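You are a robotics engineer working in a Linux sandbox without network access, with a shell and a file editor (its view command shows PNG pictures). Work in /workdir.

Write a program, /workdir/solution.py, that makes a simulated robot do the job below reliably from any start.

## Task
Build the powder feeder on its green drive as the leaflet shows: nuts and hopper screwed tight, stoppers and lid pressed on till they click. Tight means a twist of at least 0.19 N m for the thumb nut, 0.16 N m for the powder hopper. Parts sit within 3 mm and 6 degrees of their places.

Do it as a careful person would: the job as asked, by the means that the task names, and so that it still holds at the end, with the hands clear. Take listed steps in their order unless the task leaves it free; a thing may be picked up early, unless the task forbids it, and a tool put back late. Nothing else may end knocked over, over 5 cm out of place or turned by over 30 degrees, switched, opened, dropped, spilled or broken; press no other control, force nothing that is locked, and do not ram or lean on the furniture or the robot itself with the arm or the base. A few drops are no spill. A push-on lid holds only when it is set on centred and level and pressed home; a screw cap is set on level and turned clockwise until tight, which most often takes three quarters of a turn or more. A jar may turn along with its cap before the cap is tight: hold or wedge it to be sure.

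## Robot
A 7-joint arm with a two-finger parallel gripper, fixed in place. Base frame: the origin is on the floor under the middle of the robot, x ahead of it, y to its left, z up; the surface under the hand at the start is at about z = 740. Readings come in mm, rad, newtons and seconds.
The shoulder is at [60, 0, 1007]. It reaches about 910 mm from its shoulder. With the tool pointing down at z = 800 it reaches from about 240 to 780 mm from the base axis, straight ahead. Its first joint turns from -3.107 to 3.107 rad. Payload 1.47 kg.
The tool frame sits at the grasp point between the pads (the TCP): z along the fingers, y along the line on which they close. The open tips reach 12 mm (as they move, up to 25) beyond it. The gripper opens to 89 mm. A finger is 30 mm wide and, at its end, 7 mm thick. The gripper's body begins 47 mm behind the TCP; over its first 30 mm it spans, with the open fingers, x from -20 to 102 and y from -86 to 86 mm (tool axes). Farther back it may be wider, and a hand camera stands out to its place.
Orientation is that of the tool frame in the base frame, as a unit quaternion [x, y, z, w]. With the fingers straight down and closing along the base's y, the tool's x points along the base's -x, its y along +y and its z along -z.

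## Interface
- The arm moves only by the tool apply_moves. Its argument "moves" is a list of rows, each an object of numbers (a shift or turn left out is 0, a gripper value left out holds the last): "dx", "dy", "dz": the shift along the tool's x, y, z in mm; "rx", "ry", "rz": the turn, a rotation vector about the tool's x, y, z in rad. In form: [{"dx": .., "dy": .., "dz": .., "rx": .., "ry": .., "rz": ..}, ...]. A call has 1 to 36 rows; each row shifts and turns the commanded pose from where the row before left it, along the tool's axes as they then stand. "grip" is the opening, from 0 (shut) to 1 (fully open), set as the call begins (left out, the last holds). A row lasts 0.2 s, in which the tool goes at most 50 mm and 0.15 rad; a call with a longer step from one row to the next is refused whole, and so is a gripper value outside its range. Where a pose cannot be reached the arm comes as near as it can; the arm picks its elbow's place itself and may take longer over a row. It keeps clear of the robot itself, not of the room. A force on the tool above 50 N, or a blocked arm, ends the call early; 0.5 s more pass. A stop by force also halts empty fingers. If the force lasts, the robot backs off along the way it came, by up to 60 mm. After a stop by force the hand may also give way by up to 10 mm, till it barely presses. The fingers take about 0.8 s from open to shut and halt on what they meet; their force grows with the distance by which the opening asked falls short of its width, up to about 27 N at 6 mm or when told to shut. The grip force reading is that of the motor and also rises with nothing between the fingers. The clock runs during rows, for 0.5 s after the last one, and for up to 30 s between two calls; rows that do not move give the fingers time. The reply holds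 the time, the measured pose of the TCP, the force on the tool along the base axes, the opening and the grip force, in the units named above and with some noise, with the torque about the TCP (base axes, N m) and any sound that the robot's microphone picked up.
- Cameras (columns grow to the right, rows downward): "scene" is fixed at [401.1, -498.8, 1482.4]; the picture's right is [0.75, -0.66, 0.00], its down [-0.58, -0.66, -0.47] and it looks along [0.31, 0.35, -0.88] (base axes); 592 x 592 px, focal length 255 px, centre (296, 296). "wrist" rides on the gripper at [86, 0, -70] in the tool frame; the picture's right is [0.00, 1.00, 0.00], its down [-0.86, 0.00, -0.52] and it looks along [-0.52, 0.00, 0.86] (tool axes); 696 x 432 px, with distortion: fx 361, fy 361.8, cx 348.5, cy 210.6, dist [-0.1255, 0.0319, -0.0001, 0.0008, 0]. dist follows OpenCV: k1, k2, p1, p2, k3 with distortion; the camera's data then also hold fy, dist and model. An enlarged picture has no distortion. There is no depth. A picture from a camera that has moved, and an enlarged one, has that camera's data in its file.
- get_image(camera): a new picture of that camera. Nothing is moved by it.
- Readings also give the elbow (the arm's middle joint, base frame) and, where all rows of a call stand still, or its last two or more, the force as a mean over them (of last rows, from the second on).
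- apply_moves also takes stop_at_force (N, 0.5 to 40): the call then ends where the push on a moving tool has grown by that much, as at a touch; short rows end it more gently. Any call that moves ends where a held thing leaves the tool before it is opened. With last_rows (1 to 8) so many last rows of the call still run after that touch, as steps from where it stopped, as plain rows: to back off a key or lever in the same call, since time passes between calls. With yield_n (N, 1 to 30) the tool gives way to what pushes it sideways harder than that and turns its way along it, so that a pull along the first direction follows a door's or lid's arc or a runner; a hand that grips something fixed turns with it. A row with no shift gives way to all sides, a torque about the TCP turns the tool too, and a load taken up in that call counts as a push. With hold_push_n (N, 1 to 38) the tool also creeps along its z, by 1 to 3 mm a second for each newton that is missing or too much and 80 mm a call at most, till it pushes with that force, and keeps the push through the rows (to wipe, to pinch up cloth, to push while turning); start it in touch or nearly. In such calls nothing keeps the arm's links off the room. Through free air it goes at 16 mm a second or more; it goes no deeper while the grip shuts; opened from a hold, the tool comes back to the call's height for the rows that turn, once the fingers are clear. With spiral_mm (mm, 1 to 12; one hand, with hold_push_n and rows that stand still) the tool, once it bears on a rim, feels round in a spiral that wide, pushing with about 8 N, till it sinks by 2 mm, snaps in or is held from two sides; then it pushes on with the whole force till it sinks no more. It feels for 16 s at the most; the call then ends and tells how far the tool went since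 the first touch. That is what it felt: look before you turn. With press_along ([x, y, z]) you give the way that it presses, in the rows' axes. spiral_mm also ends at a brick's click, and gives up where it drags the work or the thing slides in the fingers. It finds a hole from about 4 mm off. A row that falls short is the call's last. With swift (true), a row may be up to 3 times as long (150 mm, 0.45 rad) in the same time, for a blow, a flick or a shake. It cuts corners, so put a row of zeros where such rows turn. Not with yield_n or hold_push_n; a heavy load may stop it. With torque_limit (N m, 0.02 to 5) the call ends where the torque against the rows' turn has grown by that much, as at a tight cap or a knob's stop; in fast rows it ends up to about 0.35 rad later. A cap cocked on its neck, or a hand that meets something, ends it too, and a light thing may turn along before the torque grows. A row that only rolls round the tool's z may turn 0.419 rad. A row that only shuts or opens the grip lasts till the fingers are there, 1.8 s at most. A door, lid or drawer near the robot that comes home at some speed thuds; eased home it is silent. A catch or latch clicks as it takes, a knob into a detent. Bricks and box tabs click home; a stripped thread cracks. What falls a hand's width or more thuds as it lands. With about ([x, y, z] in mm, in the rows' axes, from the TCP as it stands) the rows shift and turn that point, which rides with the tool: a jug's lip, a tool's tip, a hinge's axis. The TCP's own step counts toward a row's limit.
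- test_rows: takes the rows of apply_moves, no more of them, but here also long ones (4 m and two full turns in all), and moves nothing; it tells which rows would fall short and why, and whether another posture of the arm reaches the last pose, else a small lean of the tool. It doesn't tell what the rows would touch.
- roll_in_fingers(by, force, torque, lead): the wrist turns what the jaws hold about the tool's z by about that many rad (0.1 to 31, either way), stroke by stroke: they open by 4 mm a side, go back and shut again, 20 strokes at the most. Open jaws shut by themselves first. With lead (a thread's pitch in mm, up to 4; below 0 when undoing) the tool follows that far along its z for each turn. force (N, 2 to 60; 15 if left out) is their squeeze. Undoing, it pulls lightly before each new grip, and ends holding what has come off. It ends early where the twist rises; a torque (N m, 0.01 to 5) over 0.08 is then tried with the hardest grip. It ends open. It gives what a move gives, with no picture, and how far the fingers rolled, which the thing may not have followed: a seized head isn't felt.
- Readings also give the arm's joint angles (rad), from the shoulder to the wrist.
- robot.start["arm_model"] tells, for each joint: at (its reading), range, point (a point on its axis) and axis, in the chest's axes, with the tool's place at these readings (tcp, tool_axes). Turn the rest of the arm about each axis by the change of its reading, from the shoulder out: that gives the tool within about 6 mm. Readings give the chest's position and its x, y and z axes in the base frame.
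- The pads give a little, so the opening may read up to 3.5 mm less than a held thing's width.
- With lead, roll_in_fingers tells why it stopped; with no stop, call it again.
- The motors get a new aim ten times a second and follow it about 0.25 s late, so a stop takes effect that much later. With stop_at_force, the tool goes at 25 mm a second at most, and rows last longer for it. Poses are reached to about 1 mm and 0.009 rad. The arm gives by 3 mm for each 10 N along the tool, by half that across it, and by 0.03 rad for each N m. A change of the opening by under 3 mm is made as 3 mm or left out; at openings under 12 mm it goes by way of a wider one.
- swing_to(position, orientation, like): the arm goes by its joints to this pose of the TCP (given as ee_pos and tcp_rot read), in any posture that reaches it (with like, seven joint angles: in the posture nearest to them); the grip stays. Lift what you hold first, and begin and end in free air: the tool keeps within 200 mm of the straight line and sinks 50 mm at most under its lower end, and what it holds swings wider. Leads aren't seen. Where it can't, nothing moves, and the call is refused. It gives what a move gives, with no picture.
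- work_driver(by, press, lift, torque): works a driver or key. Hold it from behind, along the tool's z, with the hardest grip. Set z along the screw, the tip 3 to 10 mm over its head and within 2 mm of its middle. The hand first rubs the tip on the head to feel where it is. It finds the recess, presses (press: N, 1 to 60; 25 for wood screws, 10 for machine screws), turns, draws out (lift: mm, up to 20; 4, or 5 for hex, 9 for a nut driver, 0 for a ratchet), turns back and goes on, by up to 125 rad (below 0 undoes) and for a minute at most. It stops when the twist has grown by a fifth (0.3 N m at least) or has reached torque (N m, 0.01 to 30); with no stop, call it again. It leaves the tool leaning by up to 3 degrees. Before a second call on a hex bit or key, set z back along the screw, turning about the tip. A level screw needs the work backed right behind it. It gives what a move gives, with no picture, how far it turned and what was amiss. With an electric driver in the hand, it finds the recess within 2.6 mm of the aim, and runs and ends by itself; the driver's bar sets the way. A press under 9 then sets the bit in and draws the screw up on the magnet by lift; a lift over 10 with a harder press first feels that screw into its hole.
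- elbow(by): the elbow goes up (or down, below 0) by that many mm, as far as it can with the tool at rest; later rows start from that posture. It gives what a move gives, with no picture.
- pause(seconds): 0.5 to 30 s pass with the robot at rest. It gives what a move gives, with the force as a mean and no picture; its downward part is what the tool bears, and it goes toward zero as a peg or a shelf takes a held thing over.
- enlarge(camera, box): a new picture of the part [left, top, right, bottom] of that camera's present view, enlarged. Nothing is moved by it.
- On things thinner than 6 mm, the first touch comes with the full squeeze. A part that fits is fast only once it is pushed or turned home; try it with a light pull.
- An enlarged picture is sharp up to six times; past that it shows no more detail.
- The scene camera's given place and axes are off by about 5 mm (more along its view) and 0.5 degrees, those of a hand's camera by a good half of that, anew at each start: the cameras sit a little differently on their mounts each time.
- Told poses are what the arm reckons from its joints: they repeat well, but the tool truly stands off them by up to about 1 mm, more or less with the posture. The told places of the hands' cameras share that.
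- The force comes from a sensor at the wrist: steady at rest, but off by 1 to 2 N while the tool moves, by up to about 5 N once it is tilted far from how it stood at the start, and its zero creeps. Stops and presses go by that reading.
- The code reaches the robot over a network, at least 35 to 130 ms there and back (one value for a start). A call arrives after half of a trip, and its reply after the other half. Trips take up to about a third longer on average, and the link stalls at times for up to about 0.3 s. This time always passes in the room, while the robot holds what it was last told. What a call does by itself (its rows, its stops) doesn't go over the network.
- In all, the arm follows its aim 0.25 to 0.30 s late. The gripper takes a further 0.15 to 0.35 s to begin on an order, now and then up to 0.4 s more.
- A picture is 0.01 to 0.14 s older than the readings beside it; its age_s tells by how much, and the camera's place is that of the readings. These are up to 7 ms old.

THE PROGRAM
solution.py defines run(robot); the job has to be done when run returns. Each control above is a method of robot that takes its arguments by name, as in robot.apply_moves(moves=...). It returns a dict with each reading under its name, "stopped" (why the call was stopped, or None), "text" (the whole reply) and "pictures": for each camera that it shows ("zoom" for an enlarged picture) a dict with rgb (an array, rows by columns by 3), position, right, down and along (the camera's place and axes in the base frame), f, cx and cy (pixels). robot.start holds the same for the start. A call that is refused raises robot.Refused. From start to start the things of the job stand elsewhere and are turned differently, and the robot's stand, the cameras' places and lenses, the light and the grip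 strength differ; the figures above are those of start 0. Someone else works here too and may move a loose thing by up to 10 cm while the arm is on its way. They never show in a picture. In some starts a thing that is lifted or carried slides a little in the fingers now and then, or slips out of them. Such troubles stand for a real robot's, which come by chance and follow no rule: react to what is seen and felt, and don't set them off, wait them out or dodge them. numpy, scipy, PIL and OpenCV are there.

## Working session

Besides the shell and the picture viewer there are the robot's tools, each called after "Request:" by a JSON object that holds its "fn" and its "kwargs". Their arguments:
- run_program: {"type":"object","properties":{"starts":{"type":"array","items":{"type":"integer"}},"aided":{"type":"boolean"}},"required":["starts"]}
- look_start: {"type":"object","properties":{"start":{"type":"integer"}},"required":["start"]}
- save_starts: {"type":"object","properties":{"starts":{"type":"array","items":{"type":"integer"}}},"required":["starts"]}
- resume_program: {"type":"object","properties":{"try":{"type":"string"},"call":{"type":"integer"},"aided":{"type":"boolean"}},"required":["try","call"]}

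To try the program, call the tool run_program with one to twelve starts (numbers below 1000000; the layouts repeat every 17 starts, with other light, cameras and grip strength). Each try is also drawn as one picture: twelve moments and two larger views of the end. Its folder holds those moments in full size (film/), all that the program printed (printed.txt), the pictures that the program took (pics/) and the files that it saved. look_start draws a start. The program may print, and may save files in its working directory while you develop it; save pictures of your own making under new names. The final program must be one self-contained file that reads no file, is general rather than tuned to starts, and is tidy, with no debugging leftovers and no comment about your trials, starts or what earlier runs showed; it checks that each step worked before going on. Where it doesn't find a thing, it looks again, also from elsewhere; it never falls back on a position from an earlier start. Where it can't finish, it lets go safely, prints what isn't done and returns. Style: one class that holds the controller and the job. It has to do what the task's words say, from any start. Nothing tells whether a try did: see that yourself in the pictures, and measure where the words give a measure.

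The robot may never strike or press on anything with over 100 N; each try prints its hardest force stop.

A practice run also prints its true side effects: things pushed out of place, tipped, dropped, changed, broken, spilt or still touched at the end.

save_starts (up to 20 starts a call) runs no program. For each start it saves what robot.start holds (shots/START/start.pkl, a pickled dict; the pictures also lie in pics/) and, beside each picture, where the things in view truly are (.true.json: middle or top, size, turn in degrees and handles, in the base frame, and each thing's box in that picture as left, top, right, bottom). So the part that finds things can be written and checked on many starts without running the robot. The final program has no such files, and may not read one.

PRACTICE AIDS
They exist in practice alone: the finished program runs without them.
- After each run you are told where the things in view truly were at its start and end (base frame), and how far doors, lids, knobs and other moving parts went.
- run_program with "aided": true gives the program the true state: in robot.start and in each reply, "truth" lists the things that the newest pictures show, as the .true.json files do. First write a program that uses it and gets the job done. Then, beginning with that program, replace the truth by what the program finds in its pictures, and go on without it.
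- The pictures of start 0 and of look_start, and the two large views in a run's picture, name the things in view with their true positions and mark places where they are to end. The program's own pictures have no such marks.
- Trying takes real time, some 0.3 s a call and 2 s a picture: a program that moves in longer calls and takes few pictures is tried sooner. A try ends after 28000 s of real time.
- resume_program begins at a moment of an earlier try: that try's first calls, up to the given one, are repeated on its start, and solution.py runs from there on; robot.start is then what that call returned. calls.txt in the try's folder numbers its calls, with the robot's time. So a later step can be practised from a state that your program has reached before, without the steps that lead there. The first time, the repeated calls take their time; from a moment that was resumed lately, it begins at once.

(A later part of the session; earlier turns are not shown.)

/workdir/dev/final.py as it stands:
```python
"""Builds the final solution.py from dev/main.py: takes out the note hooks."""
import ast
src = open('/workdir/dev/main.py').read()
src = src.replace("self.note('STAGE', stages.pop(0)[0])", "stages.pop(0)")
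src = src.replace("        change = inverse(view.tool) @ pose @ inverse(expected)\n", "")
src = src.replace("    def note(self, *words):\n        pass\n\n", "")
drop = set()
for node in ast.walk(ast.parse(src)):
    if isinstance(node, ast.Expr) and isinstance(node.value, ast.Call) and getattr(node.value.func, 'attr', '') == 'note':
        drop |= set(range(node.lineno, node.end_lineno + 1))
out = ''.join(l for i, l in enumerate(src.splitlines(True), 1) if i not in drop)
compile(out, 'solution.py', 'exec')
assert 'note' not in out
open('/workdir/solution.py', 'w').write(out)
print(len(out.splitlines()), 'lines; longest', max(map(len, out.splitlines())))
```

```bash
cd /workdir; sed -n 1130,1505p dev/main.py
```

```text
                (230, 0, 20, -8), (260, 0, 0, -18), (175, 0, 0, 14), (190, 0, 40, 4), (200, -55, 0, -14),
                (170, -105, 0, 8), (200, 55, 0, -14), (170, 105, 0, 8)):
            self.travel(self.viewpoint(drive.pose[:3, 3] + 15 * UP, distance, FULL_GAP, heading, lean, below))
            view = self.view_part(DRIVE, drive.pose, 10)
            pose = slide_search(view, DRIVE, drive.pose, 12, depth=10)
            pose = slide_search(view, DRIVE, pose, 0.6, depth=1, spin=0 if views else 8)
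            pose, share = refine([view], DRIVE, pose, (2, 2, 2, .3, .3, .3))
            self.note('cal', pose[:3, 3], heading_of(pose[:3, 0]), share)
            if share > 0.4:
                drive.pose = drive.pose if views else shift(*pose[:3, 3]) @ turn(z=heading_of(pose[:3, 0]))
                views.append(view)
                poses.append(pose)
        if len(views) < 6:
            raise RuntimeError('the drive was not seen well enough')
        start, values = drive.pose, np.zeros(10)

        def errors(values):
            for view in views:
                view.pose = view.told @ nudge(values[:6])
            drive.pose = start @ shift(*values[6:9]) @ turn(z=values[9])
            return np.concatenate([misfit(match, drive.pose) for match in matches]
                                  + [values[:6] / (3, 3, 6, .4, .4, .4)])

        for reach in (1.5, 3.0, 2.0, 1.5):
            matches = [match_edges(view, DRIVE, pose, reach) for view, pose in zip(views, poses)]
            values = least_squares(errors, values, loss='soft_l1', f_scale=0.5).x
            errors(values)
            poses = [drive.pose] * len(views)
        self.mount = values[:6]
        self.note('mount', self.mount, drive.pose[:3, 3], heading_of(drive.pose[:3, 0]),
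                  [np.sqrt((misfit(m, drive.pose) ** 2).mean()) for m in matches])

    def note(self, *words):
        pass

    def measure(self, thing, goal=None):
        """Measures a standing part from above and from a slant. Tells whether it is where it was thought.

        If it is to go to a goal, the second look is taken from over the grasp.
        """
        kind = thing.kind
        peak = (0, 0, kind.height)
        span = np.abs(kind.shell[:, :2]).max()
        freedom = (2, 2, 1, 0, 0, 1 if kind.period else 0)
        gap, lean, below = (self.opening(thing, kind.holds[0]), 5, -20) if span < 20 else (FULL_GAP, 20, -10)
        self.travel(self.viewpoint(apply(thing.pose, peak), 150 + span, gap, lean=lean, below=below), gap)
        first = self.view_part(kind, thing.pose, 10)
        pose = slide_search(first, kind, thing.pose, 8, spin=6 if kind.keyed else kind.period / 2)
        pose = slide_search(first, kind, pose, 1.5, depth=5, spin=2 if kind.period else 0)
        pose, share = refine([first], kind, pose, freedom)
        self.note('first', kind.name, pose[:3, 3], share)
        if share < 0.35:
            return False
        thing.pose = pose
        grasp = goal and self.best_grasp(thing, goal)
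        if grasp and self.clearance(self.hover(thing, grasp.pose), gap, self.obstacles(thing)) > 6:
            self.travel(self.hover(thing, grasp.pose))
        else:
            self.travel(self.viewpoint(apply(pose, peak), 130 + span, gap, below=8))
        other = self.view_part(kind, pose, 8)
        again = search(other, kind, pose, [7 * sight(first, kind, pose), other.pose[:3, 0]])
        again, share = refine([other], kind, again, freedom)
        top, miss = meeting_point([first.pose[:3, 3], other.pose[:3, 3]], [apply(pose, peak), apply(again, peak)])
        pose = between(pose, again, 0.5)
        pose = shift(*(top - apply(pose, peak))) @ pose
        self.note('second', kind.name, again[:3, 3], pose[:3, 3], heading_of(pose[:3, 0]), share, miss)
        if share < 0.3 or miss > 1.5:
            return False
        thing.pose = pose
        return True

    def inspect(self, thing):
        """Measures a part from three sides, however it lies. Tells whether it is there."""
        kind, views = thing.kind, []
        middle = middle_of(kind, thing.pose)
        for below, aside in ((-16, -24), (-16, 24), (4, 0)):
            self.travel(self.viewpoint(middle, 140 + kind.size, below=below, aside=aside), FULL_GAP)
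            views.append(self.close_view(middle[None], 0.7 * kind.size + 6))
        pose, share = lie_of(views, kind, thing.pose)
        self.note('inspect', kind.name, middle_of(kind, pose), tilt_of(pose), heading_of(pose[:3, 2]), share)
        if share < 0.4:
            return False
        level = shift(*middle_of(kind, pose)) @ turn(z=heading_of(pose[:3, 0])) @ shift(z=-kind.height / 2)
        thing.pose = level if tilt_of(pose) < 2 else pose
        return True

    def seen_in_hand(self, kind, expected, play):
        """Where the picture shows a gripped part in the tool frame, if it shows within that play of the expected."""
        view = self.view_part(kind, self.tool() @ expected, 6 + play)
        pose, closing = view.tool @ expected, view.tool[:3, 1]
        ray = sight(view, kind, pose)
        spins = [1.5 * play * pose[:3, 2]] if kind.period else [1.5 * play * UP] if kind is RING else []
        found = search(view, kind, pose, [play * np.cross(ray, closing), play * ray, closing],
                       [2 * play * closing, *spins])
        pose, share = better_fit(view, kind, (pose, found), (2, 2, 2, 2, 2, 2 if kind.period else 0))
        change = inverse(view.tool) @ pose @ inverse(expected)
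        self.note('in hand', kind.name, apply(inverse(view.tool) @ pose - expected, (0, 0, kind.height)),
                  Rotation.from_matrix(change[:3, :3]).as_rotvec(degrees=True), share)
        return inverse(view.tool) @ pose if share > 0.35 else None

    def slide(self, kind, before, after):
        """How far a part has moved between two poses in the tool frame, as far as the camera can tell."""
        slides = apply(after - before, kind.shell)
        ray = unit(apply(after, (0, 0, kind.height)) - self.camera[:3, 3])
        return np.linalg.norm(slides - 0.7 * np.outer(slides @ ray, ray), axis=1).mean()

    def has_slid(self):
        """Looks whether the held part has moved in the fingers, and takes its new place if so."""
        kind = self.held.kind
        seen = self.seen_in_hand(kind, self.seen, 6)
        if seen is None:
            seen = self.seen_in_hand(kind, self.seen, 15)
        if seen is None or min(self.slide(kind, before, seen) for before in (self.seen, self.grip)) < 0.5:
            return False
        self.note('SLID')
        self.grip = seen @ inverse(self.seen) @ self.grip
        self.seen = seen
        return True

    def height_over(self, kind, seat, guess):
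        """Measures, from where the hand is, how far a part stands above its seat."""
        pose = seat @ shift(z=guess)
        view = self.view_part(kind, pose, 10)
        spin, lean = 0 if kind.keyed else kind.period / 2, STIRRER_PLAY * (kind is STIRRER)
        found = [search(view, kind, pose, [reach * UP, 1.5 * (not lean) * view.pose[:3, 0]], [spin * UP],
                        lean * np.eye(3)[:2]) for reach in (2, 7)]
        pose, share = better_fit(view, kind, found, (1, 1, 2, lean / 3, lean / 3, kind.period > 0))
        offset, ray = (pose - seat)[:3, 3], sight(view, kind, pose)
        # The part's size tells its distance less well than the seat's axis does.
        offset -= ray * (offset[:2] @ ray[:2]) / (ray[:2] @ ray[:2] + 0.06)
        self.note('height', kind.name, (pose - seat)[:3, 3], offset, share)
        if share < 0.3 or np.hypot(*offset[:2]) > 2:
            raise LookupError(f'the {kind.name} does not show in its place')
        return offset[2]

    # ------------------------------------------------------------ picking and placing

    def opening(self, thing, hold):
        return hold.width + (9 if thing.upset else 16 if hold.width > 40 else 12)

    def grasps(self, thing, hold):
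        """Tool poses that take a part by a hold, each with its cost."""
        kind, axis = thing.kind, thing.pose[:3, 2]
        middle = apply(thing.pose, (0, 0, (hold.low + hold.top) / 2))
        half, slant = (hold.top - hold.low) / 2, np.hypot(*axis[:2])
        depth = abs(axis[2]) * half + slant * min(hold.radius + 2, 14)
        # Each variant: the lean, a shift across the pads, and a shift toward the part's top.
        variants = [(lean, 0, 0) for lean in (*range(-48, 67, 6), 39, 45)]
        variants += [(0, offset, 0) for offset in (-11, -6, 6, 11)]
        if slant > 0.5 and half > 5 and hold.across == 1:
            variants += [(lean, 0, half - 3) for lean in range(-48, 67, 6) if abs(lean) > 30]
        for heading in range(-130, 131, 10):
            toward = self.bearing(middle) + heading
            closing = downward(toward)[:3, 1]
            lengthwise = (closing @ axis) * axis
            wanted = hold.along * unit(lengthwise) + hold.across * unit(closing - lengthwise)
            if closing @ wanted < 0.994:
                continue
            square = shift(*middle) @ turn(*np.degrees(np.cross(closing, wanted)))
            for lean, offset, topward in variants:
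                across = 0.85 * FINGER_HALF_WIDTH * np.clip(lean / 40, -1, 1)
                height = (FINGER_HALF_WIDTH - abs(across)) * abs(np.sin(np.radians(lean))) - depth
                hand = shift(*(topward * axis)) @ square @ shift(z=height) @ downward(toward, lean)
                cost = ((abs(lean) + angle_between(hand[:3, 2], -axis)) / 2 + 5 * (lean < 0) + abs(heading) / 15
                        + 4 * abs(offset) + 10 * (topward > 0) + 30 * kind.keyed * abs(closing @ thing.pose[:3, 1])
                        + 40 * sum(turn_between(hand, failed) < 20 for failed in thing.failed))
                for side in (-44.0, 44.0) if kind is RING else (0,):
                    yield cost, hand @ shift(across + offset, side, -tip_reach(hold.width))

    def cheapest(self, options, gap, points, rise=0.0, lift=0.0, price=0.0, least=1.0, sequel=lambda pose: 0.0):
        """The best of some (cost, pose) options that clears the points by the least room, or None.

        The arm has to reach the pose and that much rise over it, and the way straight down has to be
        free. The fingertips may stand just over what lies beneath them, and the pose may be lifted for
        that, at a price for each mm. The sequel tells what else a pose will cost.
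        """
        best, ahead = Record(pose=None, cost=np.inf), shift(z=tip_reach(gap - 14) - tip_reach(gap))
        for cost, pose in sorted(options, key=lambda option: option[0]):
            if cost >= best.cost:
                break
            cost += self.strain(pose)
            if cost < best.cost and rise:
                cost += self.strain(shift(z=rise) @ pose) / 2
            if cost >= best.cost:
                continue
            near = points[np.linalg.norm(points - apply(pose, (0, 0, -170)), axis=1) < 350]
            afar = np.linalg.norm((near - apply(pose, (0, 0, tip_reach(gap))))[:, :2], axis=1) > gap / 2 + 35
            for height in np.arange(0, lift + 0.1, 1.5):
                lifted = shift(z=height) @ pose
                floor = lowest_tip(lifted @ ahead, gap) - 0.5
                if floor < BENCH or cost + price * height >= best.cost:
                    continue
                beside = near[afar | (near[:, 2] > floor)]
                room = self.clearance(lifted @ ahead, gap, beside)
                total = cost + price * height + 3 * max(10 - room, 0) + 20 * max(3 - room, 0)
                if room > least and total < best.cost and all(
                        self.clearance(shift(z=over) @ lifted @ ahead, gap, beside) > 0 for over in range(10, 91, 10)):
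                    total += sequel(lifted)
                    if total < best.cost:
                        best = Record(pose=lifted, cost=total, lift=height)
                if room + lift - height < 0:
                    break
        return None if best.pose is None else best

    def best_place(self, kind, hold, grip, goal, points):
        """The best tool pose that brings a part to its goal, or as near over it as the fingertips allow."""
        options = []
        for angle in (0,) if kind.keyed else range(0, 360, 10):
            pose = goal.pose @ turn(z=angle) @ inverse(grip)
            heading = wrap(heading_of(pose[:3, 1]) + 90 - self.bearing(pose[:3, 3]))
            if abs(heading) < 150 and pose[2, 2] < -0.34 and abs(pose[2, 1]) < 0.35:
                options.append((abs(heading) / 10 + turn_between(pose, self.goal) / 12 + 50 * abs(pose[2, 1])
                                + 2 * max(144 - tilt_of(pose), 0), pose))
        return self.cheapest(options, hold.width + 7, points, goal.entry + 20, goal.entry / 2, 25)

    def best_grasp(self, thing, goal, *ignored, hold=None):
        """The best grasp of a part, by its usual hold or the given one, that also serves to bring it to the goal."""
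        kind, others = thing.kind, self.obstacles(thing, *ignored)
        hold, slant = hold or kind.holds[0], np.hypot(*thing.pose[:2, 2])

        def placing(pose):
            place = self.best_place(kind, hold, inverse(pose) @ thing.pose, goal, others)
            return np.inf if place is None else max(slant * place.cost, self.strain(place.pose))

        lift = np.interp(slant, (0, 1), (min(hold.top - hold.low - 2, 8), min(hold.radius - 2.5, 9)))
        options = [(cost, pose) for cost, pose in self.grasps(thing, hold)
                   if abs(angle_between(-pose[:3, 2], thing.pose[:3, 2]) - tilt_of(goal.pose)) < 70]
        grasp = self.cheapest(options, self.opening(thing, hold), self.obstacles(*ignored), self.rise(kind),
                              lift, 8, sequel=placing)
        return grasp and Record(**vars(grasp), hold=hold, goal=goal)

    def resting_places(self, thing):
        """Goals for a part on the bare bench, well away from everything: upright, on its side or as it is."""
        kind, tilt = thing.kind, tilt_of(thing.pose)
        reach = np.linalg.norm((self.bare - self.shoulder)[:, :2], axis=1)
        room = KDTree(self.obstacles(thing)[:, :2]).query(self.bare[:, :2])[0]
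        way = np.linalg.norm(self.bare - thing.pose[:3, 3], axis=1)
        spot = self.bare[np.argmax(np.minimum(room, 150) - np.abs(reach - 450) / 2 - way / 10)]
        poses = [shift(*spot) @ turn(z=heading_of(self.drive.pose[:3, 0]))] if kind.stands else []
        tilts = ([90] if kind.lies else [78] if tilt > 100 else []) + [tilt] * int(10 < tilt < 80 or tilt > 100)
        poses += [lying_at(kind, spot, self.bearing(spot) + away, tilt)
                  for tilt, away in product(tilts, (90, -90, 130, -130, 50, -50))]
        return [Record(pose=pose, entry=12, aside=True) for pose in poses]

    def leads_on(self, thing, stop, goal):
        """Tells whether a part could be brought to a goal after it has been laid down at a stop."""
        pose, thing.pose = thing.pose, stop.pose
        grasp = self.best_grasp(thing, goal)
        thing.pose = pose
        return grasp is not None

    def plan_move(self, thing, goals):
        """The grasp that brings a part to the first of the goals, or else to the best stop on the way, or None."""
        grasp = self.best_grasp(thing, goals[0])
        if grasp:
            return grasp
        stops = [stop for stop in goals
                 if stop.aside and (abs(tilt_of(stop.pose) - 90) > 10 or self.leads_on(thing, stop, goals[0]))]
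        for askew, stop, hold in product((False, True), stops, thing.kind.holds):
            grasp = hold.askew == askew and self.best_grasp(thing, stop, hold=hold)
            if grasp:
                return grasp
        return None

    def plan_sweep(self, thing):
        """Where the shut fingertips start, and how they shift, to push a part toward more room; or None."""
        shell, others = apply(thing.pose, thing.kind.shell), self.obstacles(thing)
        bottom, top = shell[:, 2].min(), shell[:, 2].max()
        others = others[others[:, 2] > bottom + 3]
        walls, ways = KDTree(others[:, :2]), []
        for way in range(0, 360, 15):
            room = [walls.query((shell + turn(z=way)[:3, 0] * far)[:, :2])[0].min() for far in range(0, 81, 10)]
            ways += [(index - min(room[index], 40) / 2, way, 10 * index) for index in (2, 4, 6, 8)
                     if min(room[1:index + 1]) > min(room[0], 4) - 1]
        for _, way, far in sorted(ways):
            frame = shift(*middle_of(thing.kind, thing.pose)[:2], bottom + 1) @ turn(z=way)
            back, sweep = apply(inverse(frame), shell)[:, 0].min(), frame[:3, 0] * (far + 5)

            def sweeping(pose):
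                stops = [shift(*(share * sweep)) @ pose for share in np.linspace(0, 1, 9)]
                near = others[others[:, 2] > lowest_tip(pose, 0) - 0.5]
                free = all(self.strain(stop) < np.inf and self.clearance(stop, 0, near) > 1 for stop in stops)
                return 0 if free and min(self.clearance(stop, 0, shell) for stop in stops[:5]) < -3 else np.inf

            options = [(abs(lean) / 2 + abs(aside) + behind,
                        frame @ shift(back - behind, aside) @ downward(heading, lean) @ shift(z=-tip_reach(0)))
                       for behind, aside, heading, lean
                       in product((12, 20), (-10, 0, 10), range(0, 360, 90), range(-30, 31, 15))
                       if abs(wrap(way + heading - self.bearing(frame[:3, 3]))) < 135]
            push = self.cheapest(options, 0, self.obstacles(), 30, max(top - bottom - 5, 0), 2, sequel=sweeping)
            if push:
                return push.pose, sweep
        return None

    def dislodge(self, thing):
        """Pushes a fallen part that the fingers do not get round toward more room."""
        thing.failed = []
        plan = self.plan_sweep(thing)
        if plan:
            start, sweep = plan
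            self.note('sweep', start[:3, 3], heading_of(start[:3, 0]), 180 - tilt_of(start), sweep)
            self.travel(self.hover(thing, start), 0)
            self.feel_down(self.goal[2, 3] - start[2, 3], 5, step=2)
            self.follow([shift(*sweep) @ self.goal], step=4, stop_at_force=10)
            self.follow([shift(*(-3 * unit(sweep))) @ self.goal])

    def make_room(self, thing, goal):
        """Sets aside a part on the bench, if there is one that keeps the hand from a thing. Tells whether it did."""
        grasp = self.best_grasp(thing, goal)
        if grasp and grasp.cost < 80:
            return False
        for other in self.things:
            if (other is not thing and not other.fitted and other.pose is not None and other.kind.stands
                    and other.pose[2, 3] < BENCH + 10 and np.linalg.norm((other.pose - thing.pose)[:3, 3]) < 250):
                freed = self.best_grasp(thing, goal, other)
                if freed and (grasp is None or freed.cost < grasp.cost - 50):
                    goals = self.resting_places(other)
                    self.examine(other, goals[0])
                    self.set_down(self.pick(other, goals))
                    return True
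        return False

    def rise(self, kind):
        """How far a part is lifted straight up to come free of its holder."""
        return 55.0 if kind is STIRRER else 32.0

    def hover(self, thing, pose):
        """The tool pose over the given one at which the fingertips are well above a part."""
        top = apply(thing.pose, thing.kind.shell)[:, 2].max()
        return shift(z=top + 18 - lowest_tip(pose, thing.kind.holds[0].width)) @ pose

    def examine(self, thing, goal):
        """Takes a close look at a part that is to go to a goal, and raises LookupError if it is not there."""
        inspected = thing.upset and self.inspect(thing)
        measured = tilt_of(thing.pose) < 0.1 and self.measure(thing, goal)
        if not (measured or inspected) or thing.upset and not self.is_free(thing, thing.pose):
            thing.misses.append(middle_of(thing.kind, thing.pose))
            thing.upset = True
            raise LookupError(f'the {thing.kind.name} is not where it was seen')

    def pick(self, thing, goals):
        """Lifts a part with a grasp that suits one of the goals. Gives that goal."""
        kind, standing = thing.kind, tilt_of(thing.pose) < 0.1
        grasp = None if thing.upset and len(thing.failed) > 1 else self.plan_move(thing, goals)
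        if grasp is None:
            if thing.upset:
                self.dislodge(thing)
            raise LookupError(f'the fingers could not get round the {kind.name}')
        width, top = grasp.hold.width, (0, 0, kind.height)
        self.note('grasp', grasp.pose[:3, 3], heading_of(grasp.pose[:3, 0]), 180 - tilt_of(grasp.pose), grasp.lift, width, grasp.cost, tilt_of(grasp.goal.pose), grasp.goal.aside)
        thing.failed.append(grasp.pose)
        self.travel(self.hover(thing, grasp.pose), self.opening(thing, grasp.hold))
        self.settle(shift(z=-13) @ self.hover(thing, grasp.pose), 0.7)
        if self.feel_down(self.goal[2, 3] - grasp.pose[2, 3] + min(grasp.lift, 2.5), 5, step=2):
            if self.tool()[2, 3] > grasp.pose[2, 3] + 3:
                raise LookupError(f'the fingers met something on their way round the {kind.name}')
            self.follow([shift(z=0.5 + tip_reach(width) - tip_reach(self.gap())) @ self.goal], rest=1)
        expected = inverse(self.tool()) @ thing.pose
        self.set_gap(0)
        if not grasp.hold.least < self.gap() < width + 3:
            raise LookupError(f'the fingers missed the {kind.name}')
        expected[1, 3] = (inverse(grasp.pose) @ thing.pose)[1, 3]
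        self.seen = self.seen_in_hand(kind, expected, 1.5 if standing else 4)
        if self.seen is None:
            if not thing.upset:
                raise LookupError(f'the {kind.name} does not sit in the fingers as it should')
            # Where it fell, other things may hide it from the camera; it is looked at again before it is let go.
            self.seen = expected
        if standing or self.slide(kind, expected, self.seen) < 1.5:
            self.grip = shift(y=apply(self.seen - expected, top)[1]) @ expected
        else:
            self.grip = self.seen
        self.held, self.hold, self.clicks = thing, grasp.hold, 0
        thing.misses, thing.failed = [], []
        self.follow([shift(z=self.rise(kind)) @ self.goal], step=8, rest=2)
        return grasp.goal
```

```bash
cd /workdir; python3 dev/final.py; python3 /tmp/unused.py 2>&1 | tail; grep -n "note\|truth\|open(" solution.py; wc solution.py; python3 -c "import ast;ast.parse(open('solution.py').read())"; cp solution.py dev/final_046.py; python3 -m pyflakes solution.py 2>&1 | head
```

```text
1788 lines; longest 120
unused arg opening self
unused arg rise self
unused arg hover self
 1788 11112 90805 solution.py
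python3.13: No module named pyflakes
```

Request:
{"fn": "run_program", "kwargs": {"starts": [400,401,402,403,404,405,406,407,408,409,410,411]}}

```text
start 400: the program ran to its end; ended at 1383 s after 567 calls; force stops 0; side effects: none; picture: runs/046_start400/film.png
truly, at the start (base frame, mm): white thrust washer middle [712.0, 85.0, 771.0], turned 90.0 degrees; metering disc middle [749.0, -380.0, 748.0], turned 90.0 degrees; chamber ring middle [681.0, -243.0, 753.0], turned 100.0 degrees; chamber cover middle [522.0, -182.0, 752.0], turned -62.0 degrees; brass washer middle [660.0, 80.0, 771.0], turned 90.0 degrees; brass washer middle [660.0, 130.0, 771.0], turned 90.0 degrees; spreader shoe middle [608.0, 80.0, 760.0], turned 90.0 degrees; suction shoe middle [608.0, 130.0, 760.0], turned 90.0 degrees; stirrer middle [785.0, 120.0, 795.0], turned 90.0 degrees; thumb nut middle [660.0, 180.0, 770.0], turned 90.0 degrees; thumb nut middle [703.0, 229.0, 770.0], turned 86.0 degrees; gas stopper middle [608.0, 180.0, 768.0], turned 90.0 degrees; outlet stopper middle [608.0, 230.0, 768.0], turned 90.0 degrees; powder hopper middle [581.0, -440.0, 788.0], turned -107.0 degrees; hopper lid middle [793.0, 251.0, 757.0], turned 90.0 degrees
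truly, at the end (base frame, mm): chamber ring middle [651.0, -80.0, 793.0], turned 101.0 degrees; chamber cover middle [651.0, -80.0, 818.0], turned -90.0 degrees; brass washer middle [650.0, -141.0, 816.0], turned 57.0 degrees; brass washer middle [651.0, -19.0, 816.0], turned 67.0 degrees; spreader shoe middle [625.0, -62.0, 812.0], turned 130.0 degrees; suction shoe middle [625.0, -97.0, 812.0], turned 80.0 degrees; thumb nut middle [650.0, -19.0, 826.0], turned 61.0 degrees; thumb nut middle [650.0, -141.0, 826.0], turned -99.0 degrees; gas stopper middle [614.0, -22.0, 820.0], turned 80.0 degrees; outlet stopper middle [613.0, -138.0, 820.0], turned 61.0 degrees; powder hopper middle [667.0, -80.0, 864.0], turned -77.0 degrees; hopper lid middle [667.0, -80.0, 922.0], turned 71.0 degrees
The feeder is built.

start 401: the program ran to its end; ended at 1311 s after 534 calls; force stops 0; side effects: none; picture: runs/046_start401/film.png
truly, at the start (base frame, mm): white thrust washer middle [712.0, 85.0, 771.0], turned 90.0 degrees; metering disc middle [772.0, -412.0, 748.0], turned 102.0 degrees; chamber ring middle [746.0, -187.0, 753.0], turned 85.0 degrees; chamber cover middle [585.0, -302.0, 752.0], turned -81.0 degrees; brass washer middle [660.0, 80.0, 771.0], turned 90.0 degrees; brass washer middle [660.0, 130.0, 771.0], turned 90.0 degrees; spreader shoe middle [608.0, 80.0, 760.0], turned 90.0 degrees; suction shoe middle [608.0, 130.0, 760.0], turned 90.0 degrees; stirrer middle [785.0, 120.0, 795.0], turned 90.0 degrees; thumb nut middle [701.0, 183.0, 770.0], turned 91.0 degrees; thumb nut middle [647.0, 222.0, 770.0], turned 108.0 degrees; gas stopper middle [608.0, 180.0, 768.0], turned 90.0 degrees; outlet stopper middle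 [608.0, 230.0, 768.0], turned 90.0 degrees; powder hopper middle [629.0, -445.0, 788.0], turned -91.0 degrees; hopper lid middle [862.0, 233.0, 757.0], turned 111.0 degrees
truly, at the end (base frame, mm): chamber ring middle [649.0, -80.0, 793.0], turned 74.0 degrees; chamber cover middle [650.0, -80.0, 818.0], turned -90.0 degrees; brass washer middle [650.0, -141.0, 816.0], turned 60.0 degrees; brass washer middle [651.0, -19.0, 816.0], turned 66.0 degrees; spreader shoe middle [625.0, -62.0, 812.0], turned 130.0 degrees; suction shoe middle [624.0, -96.0, 812.0], turned 80.0 degrees; thumb nut middle [650.0, -19.0, 826.0], turned 48.0 degrees; thumb nut middle [650.0, -141.0, 826.0], turned -67.0 degrees; gas stopper middle [614.0, -22.0, 820.0], turned 80.0 degrees; outlet stopper middle [613.0, -138.0, 820.0], turned 60.0 degrees; powder hopper middle [666.0, -80.0, 864.0], turned -62.0 degrees; hopper lid middle [667.0, -80.0, 922.0], turned 111.0 degrees
The feeder is built.

start 402: the program ran to its end; ended at 1375 s after 547 calls; force stops 0; side effects: none; picture: runs/046_start402/film.png
truly, at the start (base frame, mm): white thrust washer middle [712.0, 85.0, 771.0], turned 90.0 degrees; metering disc middle [836.0, -381.0, 748.0], turned 75.0 degrees; chamber ring middle [700.0, -270.0, 753.0], turned 65.0 degrees; chamber cover middle [515.0, -224.0, 752.0], turned -95.0 degrees; brass washer middle [660.0, 80.0, 771.0], turned 90.0 degrees; brass washer middle [660.0, 130.0, 771.0], turned 90.0 degrees; spreader shoe middle [608.0, 80.0, 760.0], turned 90.0 degrees; suction shoe middle [608.0, 130.0, 760.0], turned 90.0 degrees; stirrer middle [785.0, 120.0, 795.0], turned 90.0 degrees; thumb nut middle [691.0, 183.0, 770.0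], turned 66.0 degrees; thumb nut middle [675.0, 232.0, 770.0], turned 89.0 degrees; gas stopper middle [608.0, 180.0, 768.0], turned 90.0 degrees; outlet stopper middle [608.0, 230.0, 768.0], turned 90.0 degrees; powder hopper middle [636.0, -399.0, 788.0], turned -69.0 degrees; hopper lid middle [774.0, 221.0, 757.0], turned 112.0 degrees
truly, at the end (base frame, mm): chamber ring middle [650.0, -80.0, 793.0], turned 55.0 degrees; chamber cover middle [651.0, -80.0, 818.0], turned -90.0 degrees; brass washer middle [650.0, -141.0, 816.0], turned 55.0 degrees; brass washer middle [650.0, -19.0, 816.0], turned 62.0 degrees; spreader shoe middle [625.0, -64.0, 812.0], turned 8.0 degrees; suction shoe middle [625.0, -97.0, 812.0], turned 80.0 degrees; thumb nut middle [650.0, -19.0, 826.0], turned 36.0 degrees; thumb nut middle [650.0, -141.0, 826.0], turned -94.0 degrees; gas stopper middle [614.0, -22.0, 820.0], turned 80.0 degrees; outlet stopper middle [614.0, -138.0, 820.0], turned 61.0 degrees; powder hopper middle [667.0, -80.0, 864.0], turned -49.0 degrees; hopper lid middle [667.0, -81.0, 922.0], turned 93.0 degrees
The feeder is built.

start 403: the program ran to its end; ended at 1350 s after 536 calls; force stops 0; side effects: none; picture: runs/046_start403/film.png
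truly, at the start (base frame, mm): white thrust washer middle [712.0, 85.0, 771.0], turned 90.0 degrees; metering disc middle [656.0, -292.0, 748.0], turned 86.0 degrees; chamber ring middle [788.0, -147.0, 753.0], turned 112.0 degrees; chamber cover middle [519.0, -283.0, 752.0], turned -114.0 degrees; brass washer middle [660.0, 80.0, 771.0], turned 90.0 degrees; brass washer middle [660.0, 130.0, 771.0], turned 90.0 degrees; spreader shoe middle [608.0, 80.0, 760.0], turned 90.0 degrees; suction shoe middle [608.0, 130.0, 760.0], turned 90.0 degrees; stirrer middle [785.0, 120.0, 795.0], turned 90.0 degrees; thumb nut middle [675.0, 176.0, 770.0], turned 92.0 degrees; gas stopper middle [608.0, 180.0, 768.0], turned 90.0 degrees; outlet stopper middle [608.0, 230.0, 768.0], turned 90.0 degrees; powder hopper middle [605.0, -431.0, 788.0], turned -129.0 degrees; hopper lid middle [831.0, 226.0, 757.0], turned 92.0 degrees
truly, at the end (base frame, mm): chamber cover middle [650.0, -80.0, 818.0], turned -90.0 degrees; brass washer middle [650.0, -141.0, 816.0], turned 63.0 degrees; brass washer middle [650.0, -19.0, 816.0], turned 61.0 degrees; spreader shoe middle [625.0, -62.0, 812.0], turned 19.0 degrees; suction shoe middle [625.0, -96.0, 812.0], turned 79.0 degrees; thumb nut middle [650.0, -19.0, 826.0], turned 42.0 degrees; thumb nut middle [650.0, -141.0, 826.0], turned -94.0 degrees; gas stopper middle [614.0, -21.0, 820.0], turned 80.0 degrees; outlet stopper middle [613.0, -137.0, 820.0], turned 59.0 degrees; powder hopper middle [666.0, -80.0, 864.0], turned -100.0 degrees; hopper lid middle [667.0, -80.0, 922.0], turned 71.0 degrees
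The feeder is built.

start 404: the program ran to its end; ended at 1406 s after 565 calls; force stops 0; side effects: none; picture: runs/046_start404/film.png
truly, at the start (base frame, mm): white thrust washer middle [712.0, 85.0, 771.0], turned 90.0 degrees; metering disc middle [730.0, -390.0, 748.0], turned 106.0 degrees; chamber ring middle [769.0, -165.0, 753.0], turned 58.0 degrees; chamber cover middle [526.0, -186.0, 752.0], turned -95.0 degrees; brass washer middle [660.0, 80.0, 771.0], turned 90.0 degrees; brass washer middle [660.0, 130.0, 771.0], turned 90.0 degrees; spreader shoe middle [608.0, 80.0, 760.0], turned 90.0 degrees; suction shoe middle [608.0, 130.0, 760.0], turned 90.0 degrees; stirrer middle [785.0, 120.0, 795.0], turned 90.0 degrees; thumb nut middle [698.0, 159.0, 770.0], turned 97.0 degrees; thumb nut middle [661.0, 231.0, 770.0], turned 96.0 degrees; gas stopper middle [608.0, 180.0, 768.0], turned 90.0 degrees; outlet stopper middle [608.0, 230.0, 768.0], turned 90.0 degrees; powder hopper middle [570.0, -329.0, 788.0], turned -119.0 degrees; hopper lid middle [654.0, 298.0, 757.0], turned 90.0 degrees
truly, at the end (base frame, mm): chamber ring middle [651.0, -80.0, 793.0], turned 68.0 degrees; chamber cover middle [650.0, -79.0, 818.0], turned -90.0 degrees; brass washer middle [650.0, -141.0, 816.0], turned 72.0 degrees; brass washer middle [650.0, -19.0, 816.0], turned 70.0 degrees; spreader shoe middle [625.0, -62.0, 812.0], turned 20.0 degrees; suction shoe middle [625.0, -97.0, 812.0], turned 80.0 degrees; thumb nut middle [650.0, -141.0, 826.0], turned 43.0 degrees; thumb nut middle [650.0, -19.0, 826.0], turned 57.0 degrees; gas stopper middle [613.0, -21.0, 820.0], turned 81.0 degrees; outlet stopper middle [613.0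, -137.0, 820.0], turned 60.0 degrees; powder hopper middle [666.0, -79.0, 864.0], turned -99.0 degrees; hopper lid middle [666.0, -80.0, 922.0], turned 65.0 degrees
The feeder is built.

start 405: the program ran to its end; ended at 1378 s after 616 calls; force stops 0; side effects: none; picture: runs/046_start405/film.png
truly, at the start (base frame, mm): white thrust washer middle [712.0, 85.0, 771.0], turned 90.0 degrees; metering disc middle [828.0, -374.0, 748.0], turned 126.0 degrees; chamber ring middle [748.0, -200.0, 753.0], turned 86.0 degrees; chamber cover middle [498.0, -268.0, 752.0], turned -51.0 degrees; brass washer middle [660.0, 80.0, 771.0], turned 90.0 degrees; brass washer middle [660.0, 130.0, 771.0], turned 90.0 degrees; spreader shoe middle [608.0, 80.0, 760.0], turned 90.0 degrees; suction shoe middle [608.0, 130.0, 760.0], turned 90.0 degrees; stirrer middle [785.0, 120.0, 795.0], turned 90.0 degrees; thumb nut middle [697.0, 166.0, 770.0], turned 93.0 degrees; thumb nut middle [646.0, 174.0, 770.0], turned 72.0 degrees; gas stopper middle [608.0, 180.0, 768.0], turned 90.0 degrees; outlet stopper middle [608.0, 230.0, 768.0], turned 90.0 degrees; powder hopper middle [645.0, -324.0, 788.0], turned -67.0 degrees; hopper lid middle [853.0, 217.0, 757.0], turned 78.0 degrees
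truly, at the end (base frame, mm): white thrust washer middle [650.0, -80.0, 786.0], turned 59.0 degrees; metering disc middle [893.0, -380.0, 748.0], turned 125.0 degrees; chamber ring middle [748.0, -200.0, 753.0], turned 86.0 degrees; chamber cover middle [498.0, -268.0, 752.0], turned -51.0 degrees; brass washer middle [660.0, 80.0, 771.0], turned 90.0 degrees; brass washer middle [660.0, 130.0, 771.0], turned 90.0 degrees; spreader shoe middle [608.0, 80.0, 760.0], turned 90.0 degrees; suction shoe middle [608.0, 130.0, 760.0], turned 90.0 degrees; stirrer middle [785.0, 120.0, 795.0], turned 90.0 degrees; thumb nut middle [697.0, 166.0, 770.0], turned 93.0 degrees; thumb nut middle [646.0, 174.0, 770.0], turned 72.0 degrees; gas stopper middle [608.0, 180.0, 768.0], turned 90.0 degrees; outlet stopper middle [608.0, 230.0, 768.0], turned 90.0 degrees; powder hopper middle [645.0, -324.0, 788.0], turned -67.0 degrees; hopper lid middle [853.0, 217.0, 757.0], turned 78.0 degrees
Looking again: the metering disc is not where it was seen.
Looking again: the fingers could not get round the metering disc.
Looking again: the fingers could not get round the metering disc.
Looking again: the fingers could not get round the metering disc.
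Looking again: the fingers could not get round the metering disc.
Looking again: the fingers could not get round the metering disc.
Looking again: the fingers could not get round the metering disc.
Looking again: the fingers could not get round the metering disc.
Looking again: the fingers could not get round the metering disc.
Looking again: the fingers could not get round the metering disc.
Looking again: the fingers could not get round the metering disc.
Looking again: the fingers could not get round the metering disc.
Looking again: the fingers could not get round the metering disc.
Looking again: the fingers could not get round the metering disc.
Looking again: the fingers could not get round the metering disc.
Looking again: the fingers could not get round the metering disc.
Looking again: the fingers could not get round the metering disc.
Looking again: the fingers could not get round the metering disc.
Looking again: the fingers could not get round the metering disc.
Looking again: the fingers could not get round the metering disc.
Stopped: the metering disc could not be fitted. Not done: thrust washer, disc, ring and cover; brass washers and thumb nuts; shoes and stoppers; hopper, stirrer and lid.

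start 406: the program ran to its end; ended at 1653 s after 642 calls; force stops 0; side effects: none; picture: runs/046_start406/film.png
truly, at the start (base frame, mm): white thrust washer middle [712.0, 85.0, 771.0], turned 90.0 degrees; metering disc middle [739.0, -430.0, 748.0], turned 73.0 degrees; chamber ring middle [716.0, -293.0, 753.0], turned 116.0 degrees; chamber cover middle [547.0, -252.0, 752.0], turned -82.0 degrees; brass washer middle [660.0, 80.0, 771.0], turned 90.0 degrees; brass washer middle [660.0, 130.0, 771.0], turned 90.0 degrees; spreader shoe middle [608.0, 80.0, 760.0], turned 90.0 degrees; suction shoe middle [608.0, 130.0, 760.0], turned 90.0 degrees; stirrer middle [785.0, 120.0, 795.0], turned 90.0 degrees; thumb nut middle [644.0, 173.0, 770.0], turned 95.0 degrees; thumb nut middle [688.0, 221.0, 770.0], turned 64.0 degrees; gas stopper middle [608.0, 180.0, 768.0], turned 90.0 degrees; outlet stopper middle [608.0, 230.0, 768.0], turned 90.0 degrees; powder hopper middle [510.0, -394.0, 788.0], turned -60.0 degrees; hopper lid middle [778.0, 245.0, 757.0], turned 121.0 degrees
truly, at the end (base frame, mm): chamber ring middle [650.0, -80.0, 793.0], turned 99.0 degrees; chamber cover middle [650.0, -80.0, 818.0], turned -90.0 degrees; brass washer middle [650.0, -140.0, 816.0], turned 48.0 degrees; brass washer middle [650.0, -19.0, 816.0], turned 62.0 degrees; spreader shoe middle [625.0, -64.0, 812.0], turned 19.0 degrees; suction shoe middle [624.0, -97.0, 812.0], turned 81.0 degrees; thumb nut middle [650.0, -141.0, 826.0], turned -17.0 degrees; thumb nut middle [650.0, -19.0, 826.0], turned 37.0 degrees; gas stopper middle [614.0, -22.0, 820.0], turned 80.0 degrees; outlet stopper middle [613.0, -138.0, 820.0],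 turned 61.0 degrees; powder hopper middle [666.0, -80.0, 864.0], turned -27.0 degrees; hopper lid middle [666.0, -80.0, 921.0], turned 101.0 degrees
Looking again: the thumb nut slipped out of the fingers.
The feeder is built.

start 407: the program ran to its end; ended at 2335 s after 945 calls; force stops 3, the hardest at 50 N; side effects: none; picture: runs/046_start407/film.png
truly, at the start (base frame, mm): metering disc middle [779.0, -375.0, 748.0], turned 88.0 degrees; chamber ring middle [773.0, -209.0, 753.0], turned 62.0 degrees; chamber cover middle [576.0, -273.0, 752.0], turned -61.0 degrees; brass washer middle [660.0, 80.0, 771.0], turned 90.0 degrees; brass washer middle [660.0, 130.0, 771.0], turned 90.0 degrees; spreader shoe middle [608.0, 80.0, 760.0], turned 90.0 degrees; suction shoe middle [608.0, 130.0, 760.0], turned 90.0 degrees; stirrer middle [785.0, 120.0, 795.0], turned 90.0 degrees; thumb nut middle [685.0, 185.0, 770.0], turned 92.0 degrees; thumb nut middle [684.0, 230.0, 770.0], turned 111.0 degrees; gas stopper middle [608.0, 180.0, 768.0], turned 90.0 degrees; outlet stopper middle [608.0, 230.0, 768.0], turned 90.0 degrees; powder hopper middle [684.0, -439.0, 788.0], turned -80.0 degrees; hopper lid middle [796.0, 198.0, 757.0], turned 74.0 degrees
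truly, at the end (base frame, mm): chamber ring middle [651.0, -80.0, 793.0], turned 51.0 degrees; chamber cover middle [650.0, -80.0, 818.0], turned -90.0 degrees; spreader shoe middle [625.0, -63.0, 812.0], turned 20.0 degrees; suction shoe middle [624.0, -97.0, 812.0], turned 81.0 degrees; stirrer middle [785.0, 120.0, 795.0], turned 90.0 degrees; thumb nut middle [650.0, -19.0, 826.0], turned -9.0 degrees; thumb nut middle [650.0, -141.0, 826.0], turned -64.0 degrees; gas stopper middle [614.0, -22.0, 820.0], turned 81.0 degrees; outlet stopper middle [613.0, -138.0, 820.0], turned 60.0 degrees; powder hopper middle [1067.0, -383.0, 767.0], turned 167.0 degrees; hopper lid middle [796.0, 198.0, 757.0], turned 74.0 degrees
Looking again: the thumb nut is not where it was seen.
Looking again: the powder hopper slipped out of the fingers.
Looking again: the powder hopper is not where it was seen.
Looking again: the powder hopper is not where it was seen.
Looking again: the powder hopper is not where it was seen.
Looking again: the powder hopper is not where it was seen.
Looking again: there is no free way for the hand.
Looking again: the powder hopper is not where it was seen.
Looking again: the powder hopper is not where it was seen.
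Looking again: there is no free way for the hand.
Looking again: the powder hopper is not where it was seen.
Looking again: the powder hopper is not where it was seen.
Looking again: the arm did not get through.
Looking again: there is no free way for the hand.
Looking again: the arm did not get through.
Looking again: there is no free way for the hand.
Looking again: the powder hopper is not where it was seen.
Looking again: the arm did not get through.
Looking again: there is no free way for the hand.
Looking again: there is no free way for the hand.
Looking again: the powder hopper is not where it was seen.
Stopped: the powder hopper could not be fitted. Not done: hopper, stirrer and lid.

start 408: the program ran to its end; ended at 1263 s after 513 calls; force stops 0; side effects: none; picture: runs/046_start408/film.png
truly, at the start (base frame, mm): white thrust washer middle [712.0, 85.0, 771.0], turned 90.0 degrees; metering disc middle [776.0, -376.0, 748.0], turned 104.0 degrees; chamber ring middle [716.0, -252.0, 753.0], turned 110.0 degrees; chamber cover middle [575.0, -285.0, 752.0], turned -81.0 degrees; brass washer middle [660.0, 130.0, 771.0], turned 90.0 degrees; suction shoe middle [608.0, 130.0, 760.0], turned 90.0 degrees; stirrer middle [785.0, 120.0, 795.0], turned 90.0 degrees; thumb nut middle [702.0, 187.0, 770.0], turned 90.0 degrees; thumb nut middle [655.0, 199.0, 770.0], turned 98.0 degrees; gas stopper middle [608.0, 180.0, 768.0], turned 90.0 degrees; outlet stopper middle [608.0, 230.0, 768.0], turned 90.0 degrees; powder hopper middle [550.0, -454.0, 788.0], turned -87.0 degrees; hopper lid middle [891.0, 184.0, 757.0], turned 69.0 degrees
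truly, at the end (base frame, mm): chamber ring middle [650.0, -80.0, 793.0], turned 110.0 degrees; chamber cover middle [651.0, -80.0, 818.0], turned -90.0 degrees; brass washer middle [651.0, -141.0, 816.0], turned 61.0 degrees; brass washer middle [650.0, -19.0, 816.0], turned 67.0 degrees; spreader shoe middle [625.0, -64.0, 812.0], turned 20.0 degrees; suction shoe middle [625.0, -97.0, 812.0], turned 80.0 degrees; thumb nut middle [650.0, -19.0, 826.0], turned 70.0 degrees; thumb nut middle [650.0, -141.0, 826.0], turned -86.0 degrees; gas stopper middle [614.0, -22.0, 820.0], turned 81.0 degrees; outlet stopper middle [614.0, -138.0, 820.0], turned 61.0 degrees; powder hopper middle [667.0, -80.0, 864.0], turned -58.0 degrees; hopper lid middle [667.0, -81.0, 921.0], turned 89.0 degrees
The feeder is built.

start 409: the program ran to its end; ended at 1385 s after 558 calls; force stops 0; side effects: none; picture: runs/046_start409/film.png
truly, at the start (base frame, mm): white thrust washer middle [712.0, 85.0, 771.0], turned 90.0 degrees; metering disc middle [794.0, -360.0, 748.0], turned 89.0 degrees; chamber ring middle [770.0, -255.0, 753.0], turned 90.0 degrees; chamber cover middle [642.0, -271.0, 752.0], turned -83.0 degrees; brass washer middle [660.0, 80.0, 771.0], turned 90.0 degrees; brass washer middle [660.0, 130.0, 771.0], turned 90.0 degrees; spreader shoe middle [608.0, 80.0, 760.0], turned 90.0 degrees; suction shoe middle [608.0, 130.0, 760.0], turned 90.0 degrees; stirrer middle [785.0, 120.0, 795.0], turned 90.0 degrees; thumb nut middle [680.0, 181.0, 770.0], turned 91.0 degrees; thumb nut middle [660.0, 230.0, 770.0], turned 90.0 degrees; gas stopper middle [608.0, 180.0, 768.0], turned 90.0 degrees; outlet stopper middle [608.0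, 230.0, 768.0], turned 90.0 degrees; powder hopper middle [525.0, -309.0, 788.0], turned -65.0 degrees; hopper lid middle [890.0, 183.0, 757.0], turned 60.0 degrees
truly, at the end (base frame, mm): chamber ring middle [651.0, -80.0, 793.0], turned 60.0 degrees; chamber cover middle [650.0, -80.0, 818.0], turned -90.0 degrees; brass washer middle [651.0, -141.0, 816.0], turned 59.0 degrees; brass washer middle [650.0, -19.0, 816.0], turned 68.0 degrees; spreader shoe middle [625.0, -63.0, 812.0], turned 90.0 degrees; suction shoe middle [625.0, -98.0, 812.0], turned 80.0 degrees; thumb nut middle [650.0, -19.0, 826.0], turned 49.0 degrees; thumb nut middle [650.0, -141.0, 826.0], turned -87.0 degrees; gas stopper middle [613.0, -22.0, 820.0], turned 80.0 degrees; outlet stopper middle [613.0, -138.0, 820.0], turned 119.0 degrees; powder hopper middle [666.0, -80.0, 864.0], turned -45.0 degrees; hopper lid middle [667.0, -80.0, 922.0], turned 70.0 degrees
Looking again: the metering disc is not where it was seen.
The feeder is built.

start 410: the program ran to its end; ended at 1353 s after 528 calls; force stops 0; side effects: none; picture: runs/046_start410/film.png
truly, at the start (base frame, mm): white thrust washer middle [712.0, 85.0, 771.0], turned 90.0 degrees; metering disc middle [801.0, -395.0, 748.0], turned 75.0 degrees; chamber ring middle [761.0, -212.0, 753.0], turned 76.0 degrees; chamber cover middle [598.0, -285.0, 752.0], turned -108.0 degrees; brass washer middle [660.0, 80.0, 771.0], turned 90.0 degrees; brass washer middle [660.0, 130.0, 771.0], turned 90.0 degrees; spreader shoe middle [608.0, 80.0, 760.0], turned 90.0 degrees; suction shoe middle [608.0, 130.0, 760.0], turned 90.0 degrees; stirrer middle [785.0, 120.0, 795.0], turned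 90.0 degrees; thumb nut middle [698.0, 183.0, 770.0], turned 86.0 degrees; thumb nut middle [680.0, 240.0, 770.0], turned 85.0 degrees; gas stopper middle [608.0, 180.0, 768.0], turned 90.0 degrees; outlet stopper middle [608.0, 230.0, 768.0], turned 90.0 degrees; powder hopper middle [554.0, -444.0, 788.0], turned -129.0 degrees; hopper lid middle [765.0, 245.0, 757.0], turned 96.0 degrees
truly, at the end (base frame, mm): chamber ring middle [650.0, -80.0, 793.0], turned 96.0 degrees; chamber cover middle [651.0, -81.0, 818.0], turned -90.0 degrees; brass washer middle [650.0, -141.0, 816.0], turned 58.0 degrees; brass washer middle [650.0, -19.0, 816.0], turned 71.0 degrees; spreader shoe middle [625.0, -64.0, 812.0], turned 20.0 degrees; suction shoe middle [625.0, -98.0, 812.0], turned 80.0 degrees; thumb nut middle [650.0, -19.0, 826.0], turned 77.0 degrees; thumb nut middle [650.0, -141.0, 826.0], turned -110.0 degrees; gas stopper middle [614.0, -23.0, 821.0], turned 80.0 degrees; outlet stopper middle [614.0, -139.0, 820.0], turned 60.0 degrees; powder hopper middle [667.0, -81.0, 864.0], turned -99.0 degrees; hopper lid middle [667.0, -81.0, 922.0], turned 76.0 degrees
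The feeder is built.

start 411: the program ran to its end; ended at 1363 s after 528 calls; force stops 0; side effects: none; picture: runs/046_start411/film.png
truly, at the start (base frame, mm): white thrust washer middle [712.0, 85.0, 771.0], turned 90.0 degrees; metering disc middle [744.0, -384.0, 748.0], turned 105.0 degrees; chamber ring middle [744.0, -234.0, 753.0], turned 124.0 degrees; chamber cover middle [565.0, -255.0, 752.0], turned -62.0 degrees; brass washer middle [660.0, 80.0, 771.0], turned 90.0 degrees; brass washer middle [660.0, 130.0, 771.0], turned 90.0 degrees; spreader shoe middle [608.0, 80.0, 760.0], turned 90.0 degrees; suction shoe middle [608.0, 130.0, 760.0], turned 90.0 degrees; stirrer middle [785.0, 120.0, 795.0], turned 90.0 degrees; thumb nut middle [695.0, 180.0, 770.0], turned 103.0 degrees; thumb nut middle [675.0, 235.0, 770.0], turned 96.0 degrees; gas stopper middle [608.0, 180.0, 768.0], turned 90.0 degrees; outlet stopper middle [608.0, 230.0, 768.0], turned 90.0 degrees; powder hopper middle [553.0, -447.0, 788.0], turned -86.0 degrees; hopper lid middle [835.0, 229.0, 757.0], turned 52.0 degrees
truly, at the end (base frame, mm): chamber cover middle [650.0, -80.0, 818.0], turned -90.0 degrees; brass washer middle [650.0, -141.0, 816.0], turned 58.0 degrees; brass washer middle [651.0, -19.0, 816.0], turned 67.0 degrees; spreader shoe middle [625.0, -63.0, 812.0], turned 20.0 degrees; suction shoe middle [625.0, -97.0, 812.0], turned 80.0 degrees; thumb nut middle [650.0, -19.0, 826.0], turned 84.0 degrees; thumb nut middle [650.0, -141.0, 826.0], turned -91.0 degrees; gas stopper middle [614.0, -22.0, 820.0], turned 80.0 degrees; outlet stopper middle [613.0, -138.0, 820.0], turned 60.0 degrees; powder hopper middle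 [666.0, -81.0, 864.0], turned -52.0 degrees; hopper lid middle [667.0, -80.0, 922.0], turned 32.0 degrees
The feeder is built.
```

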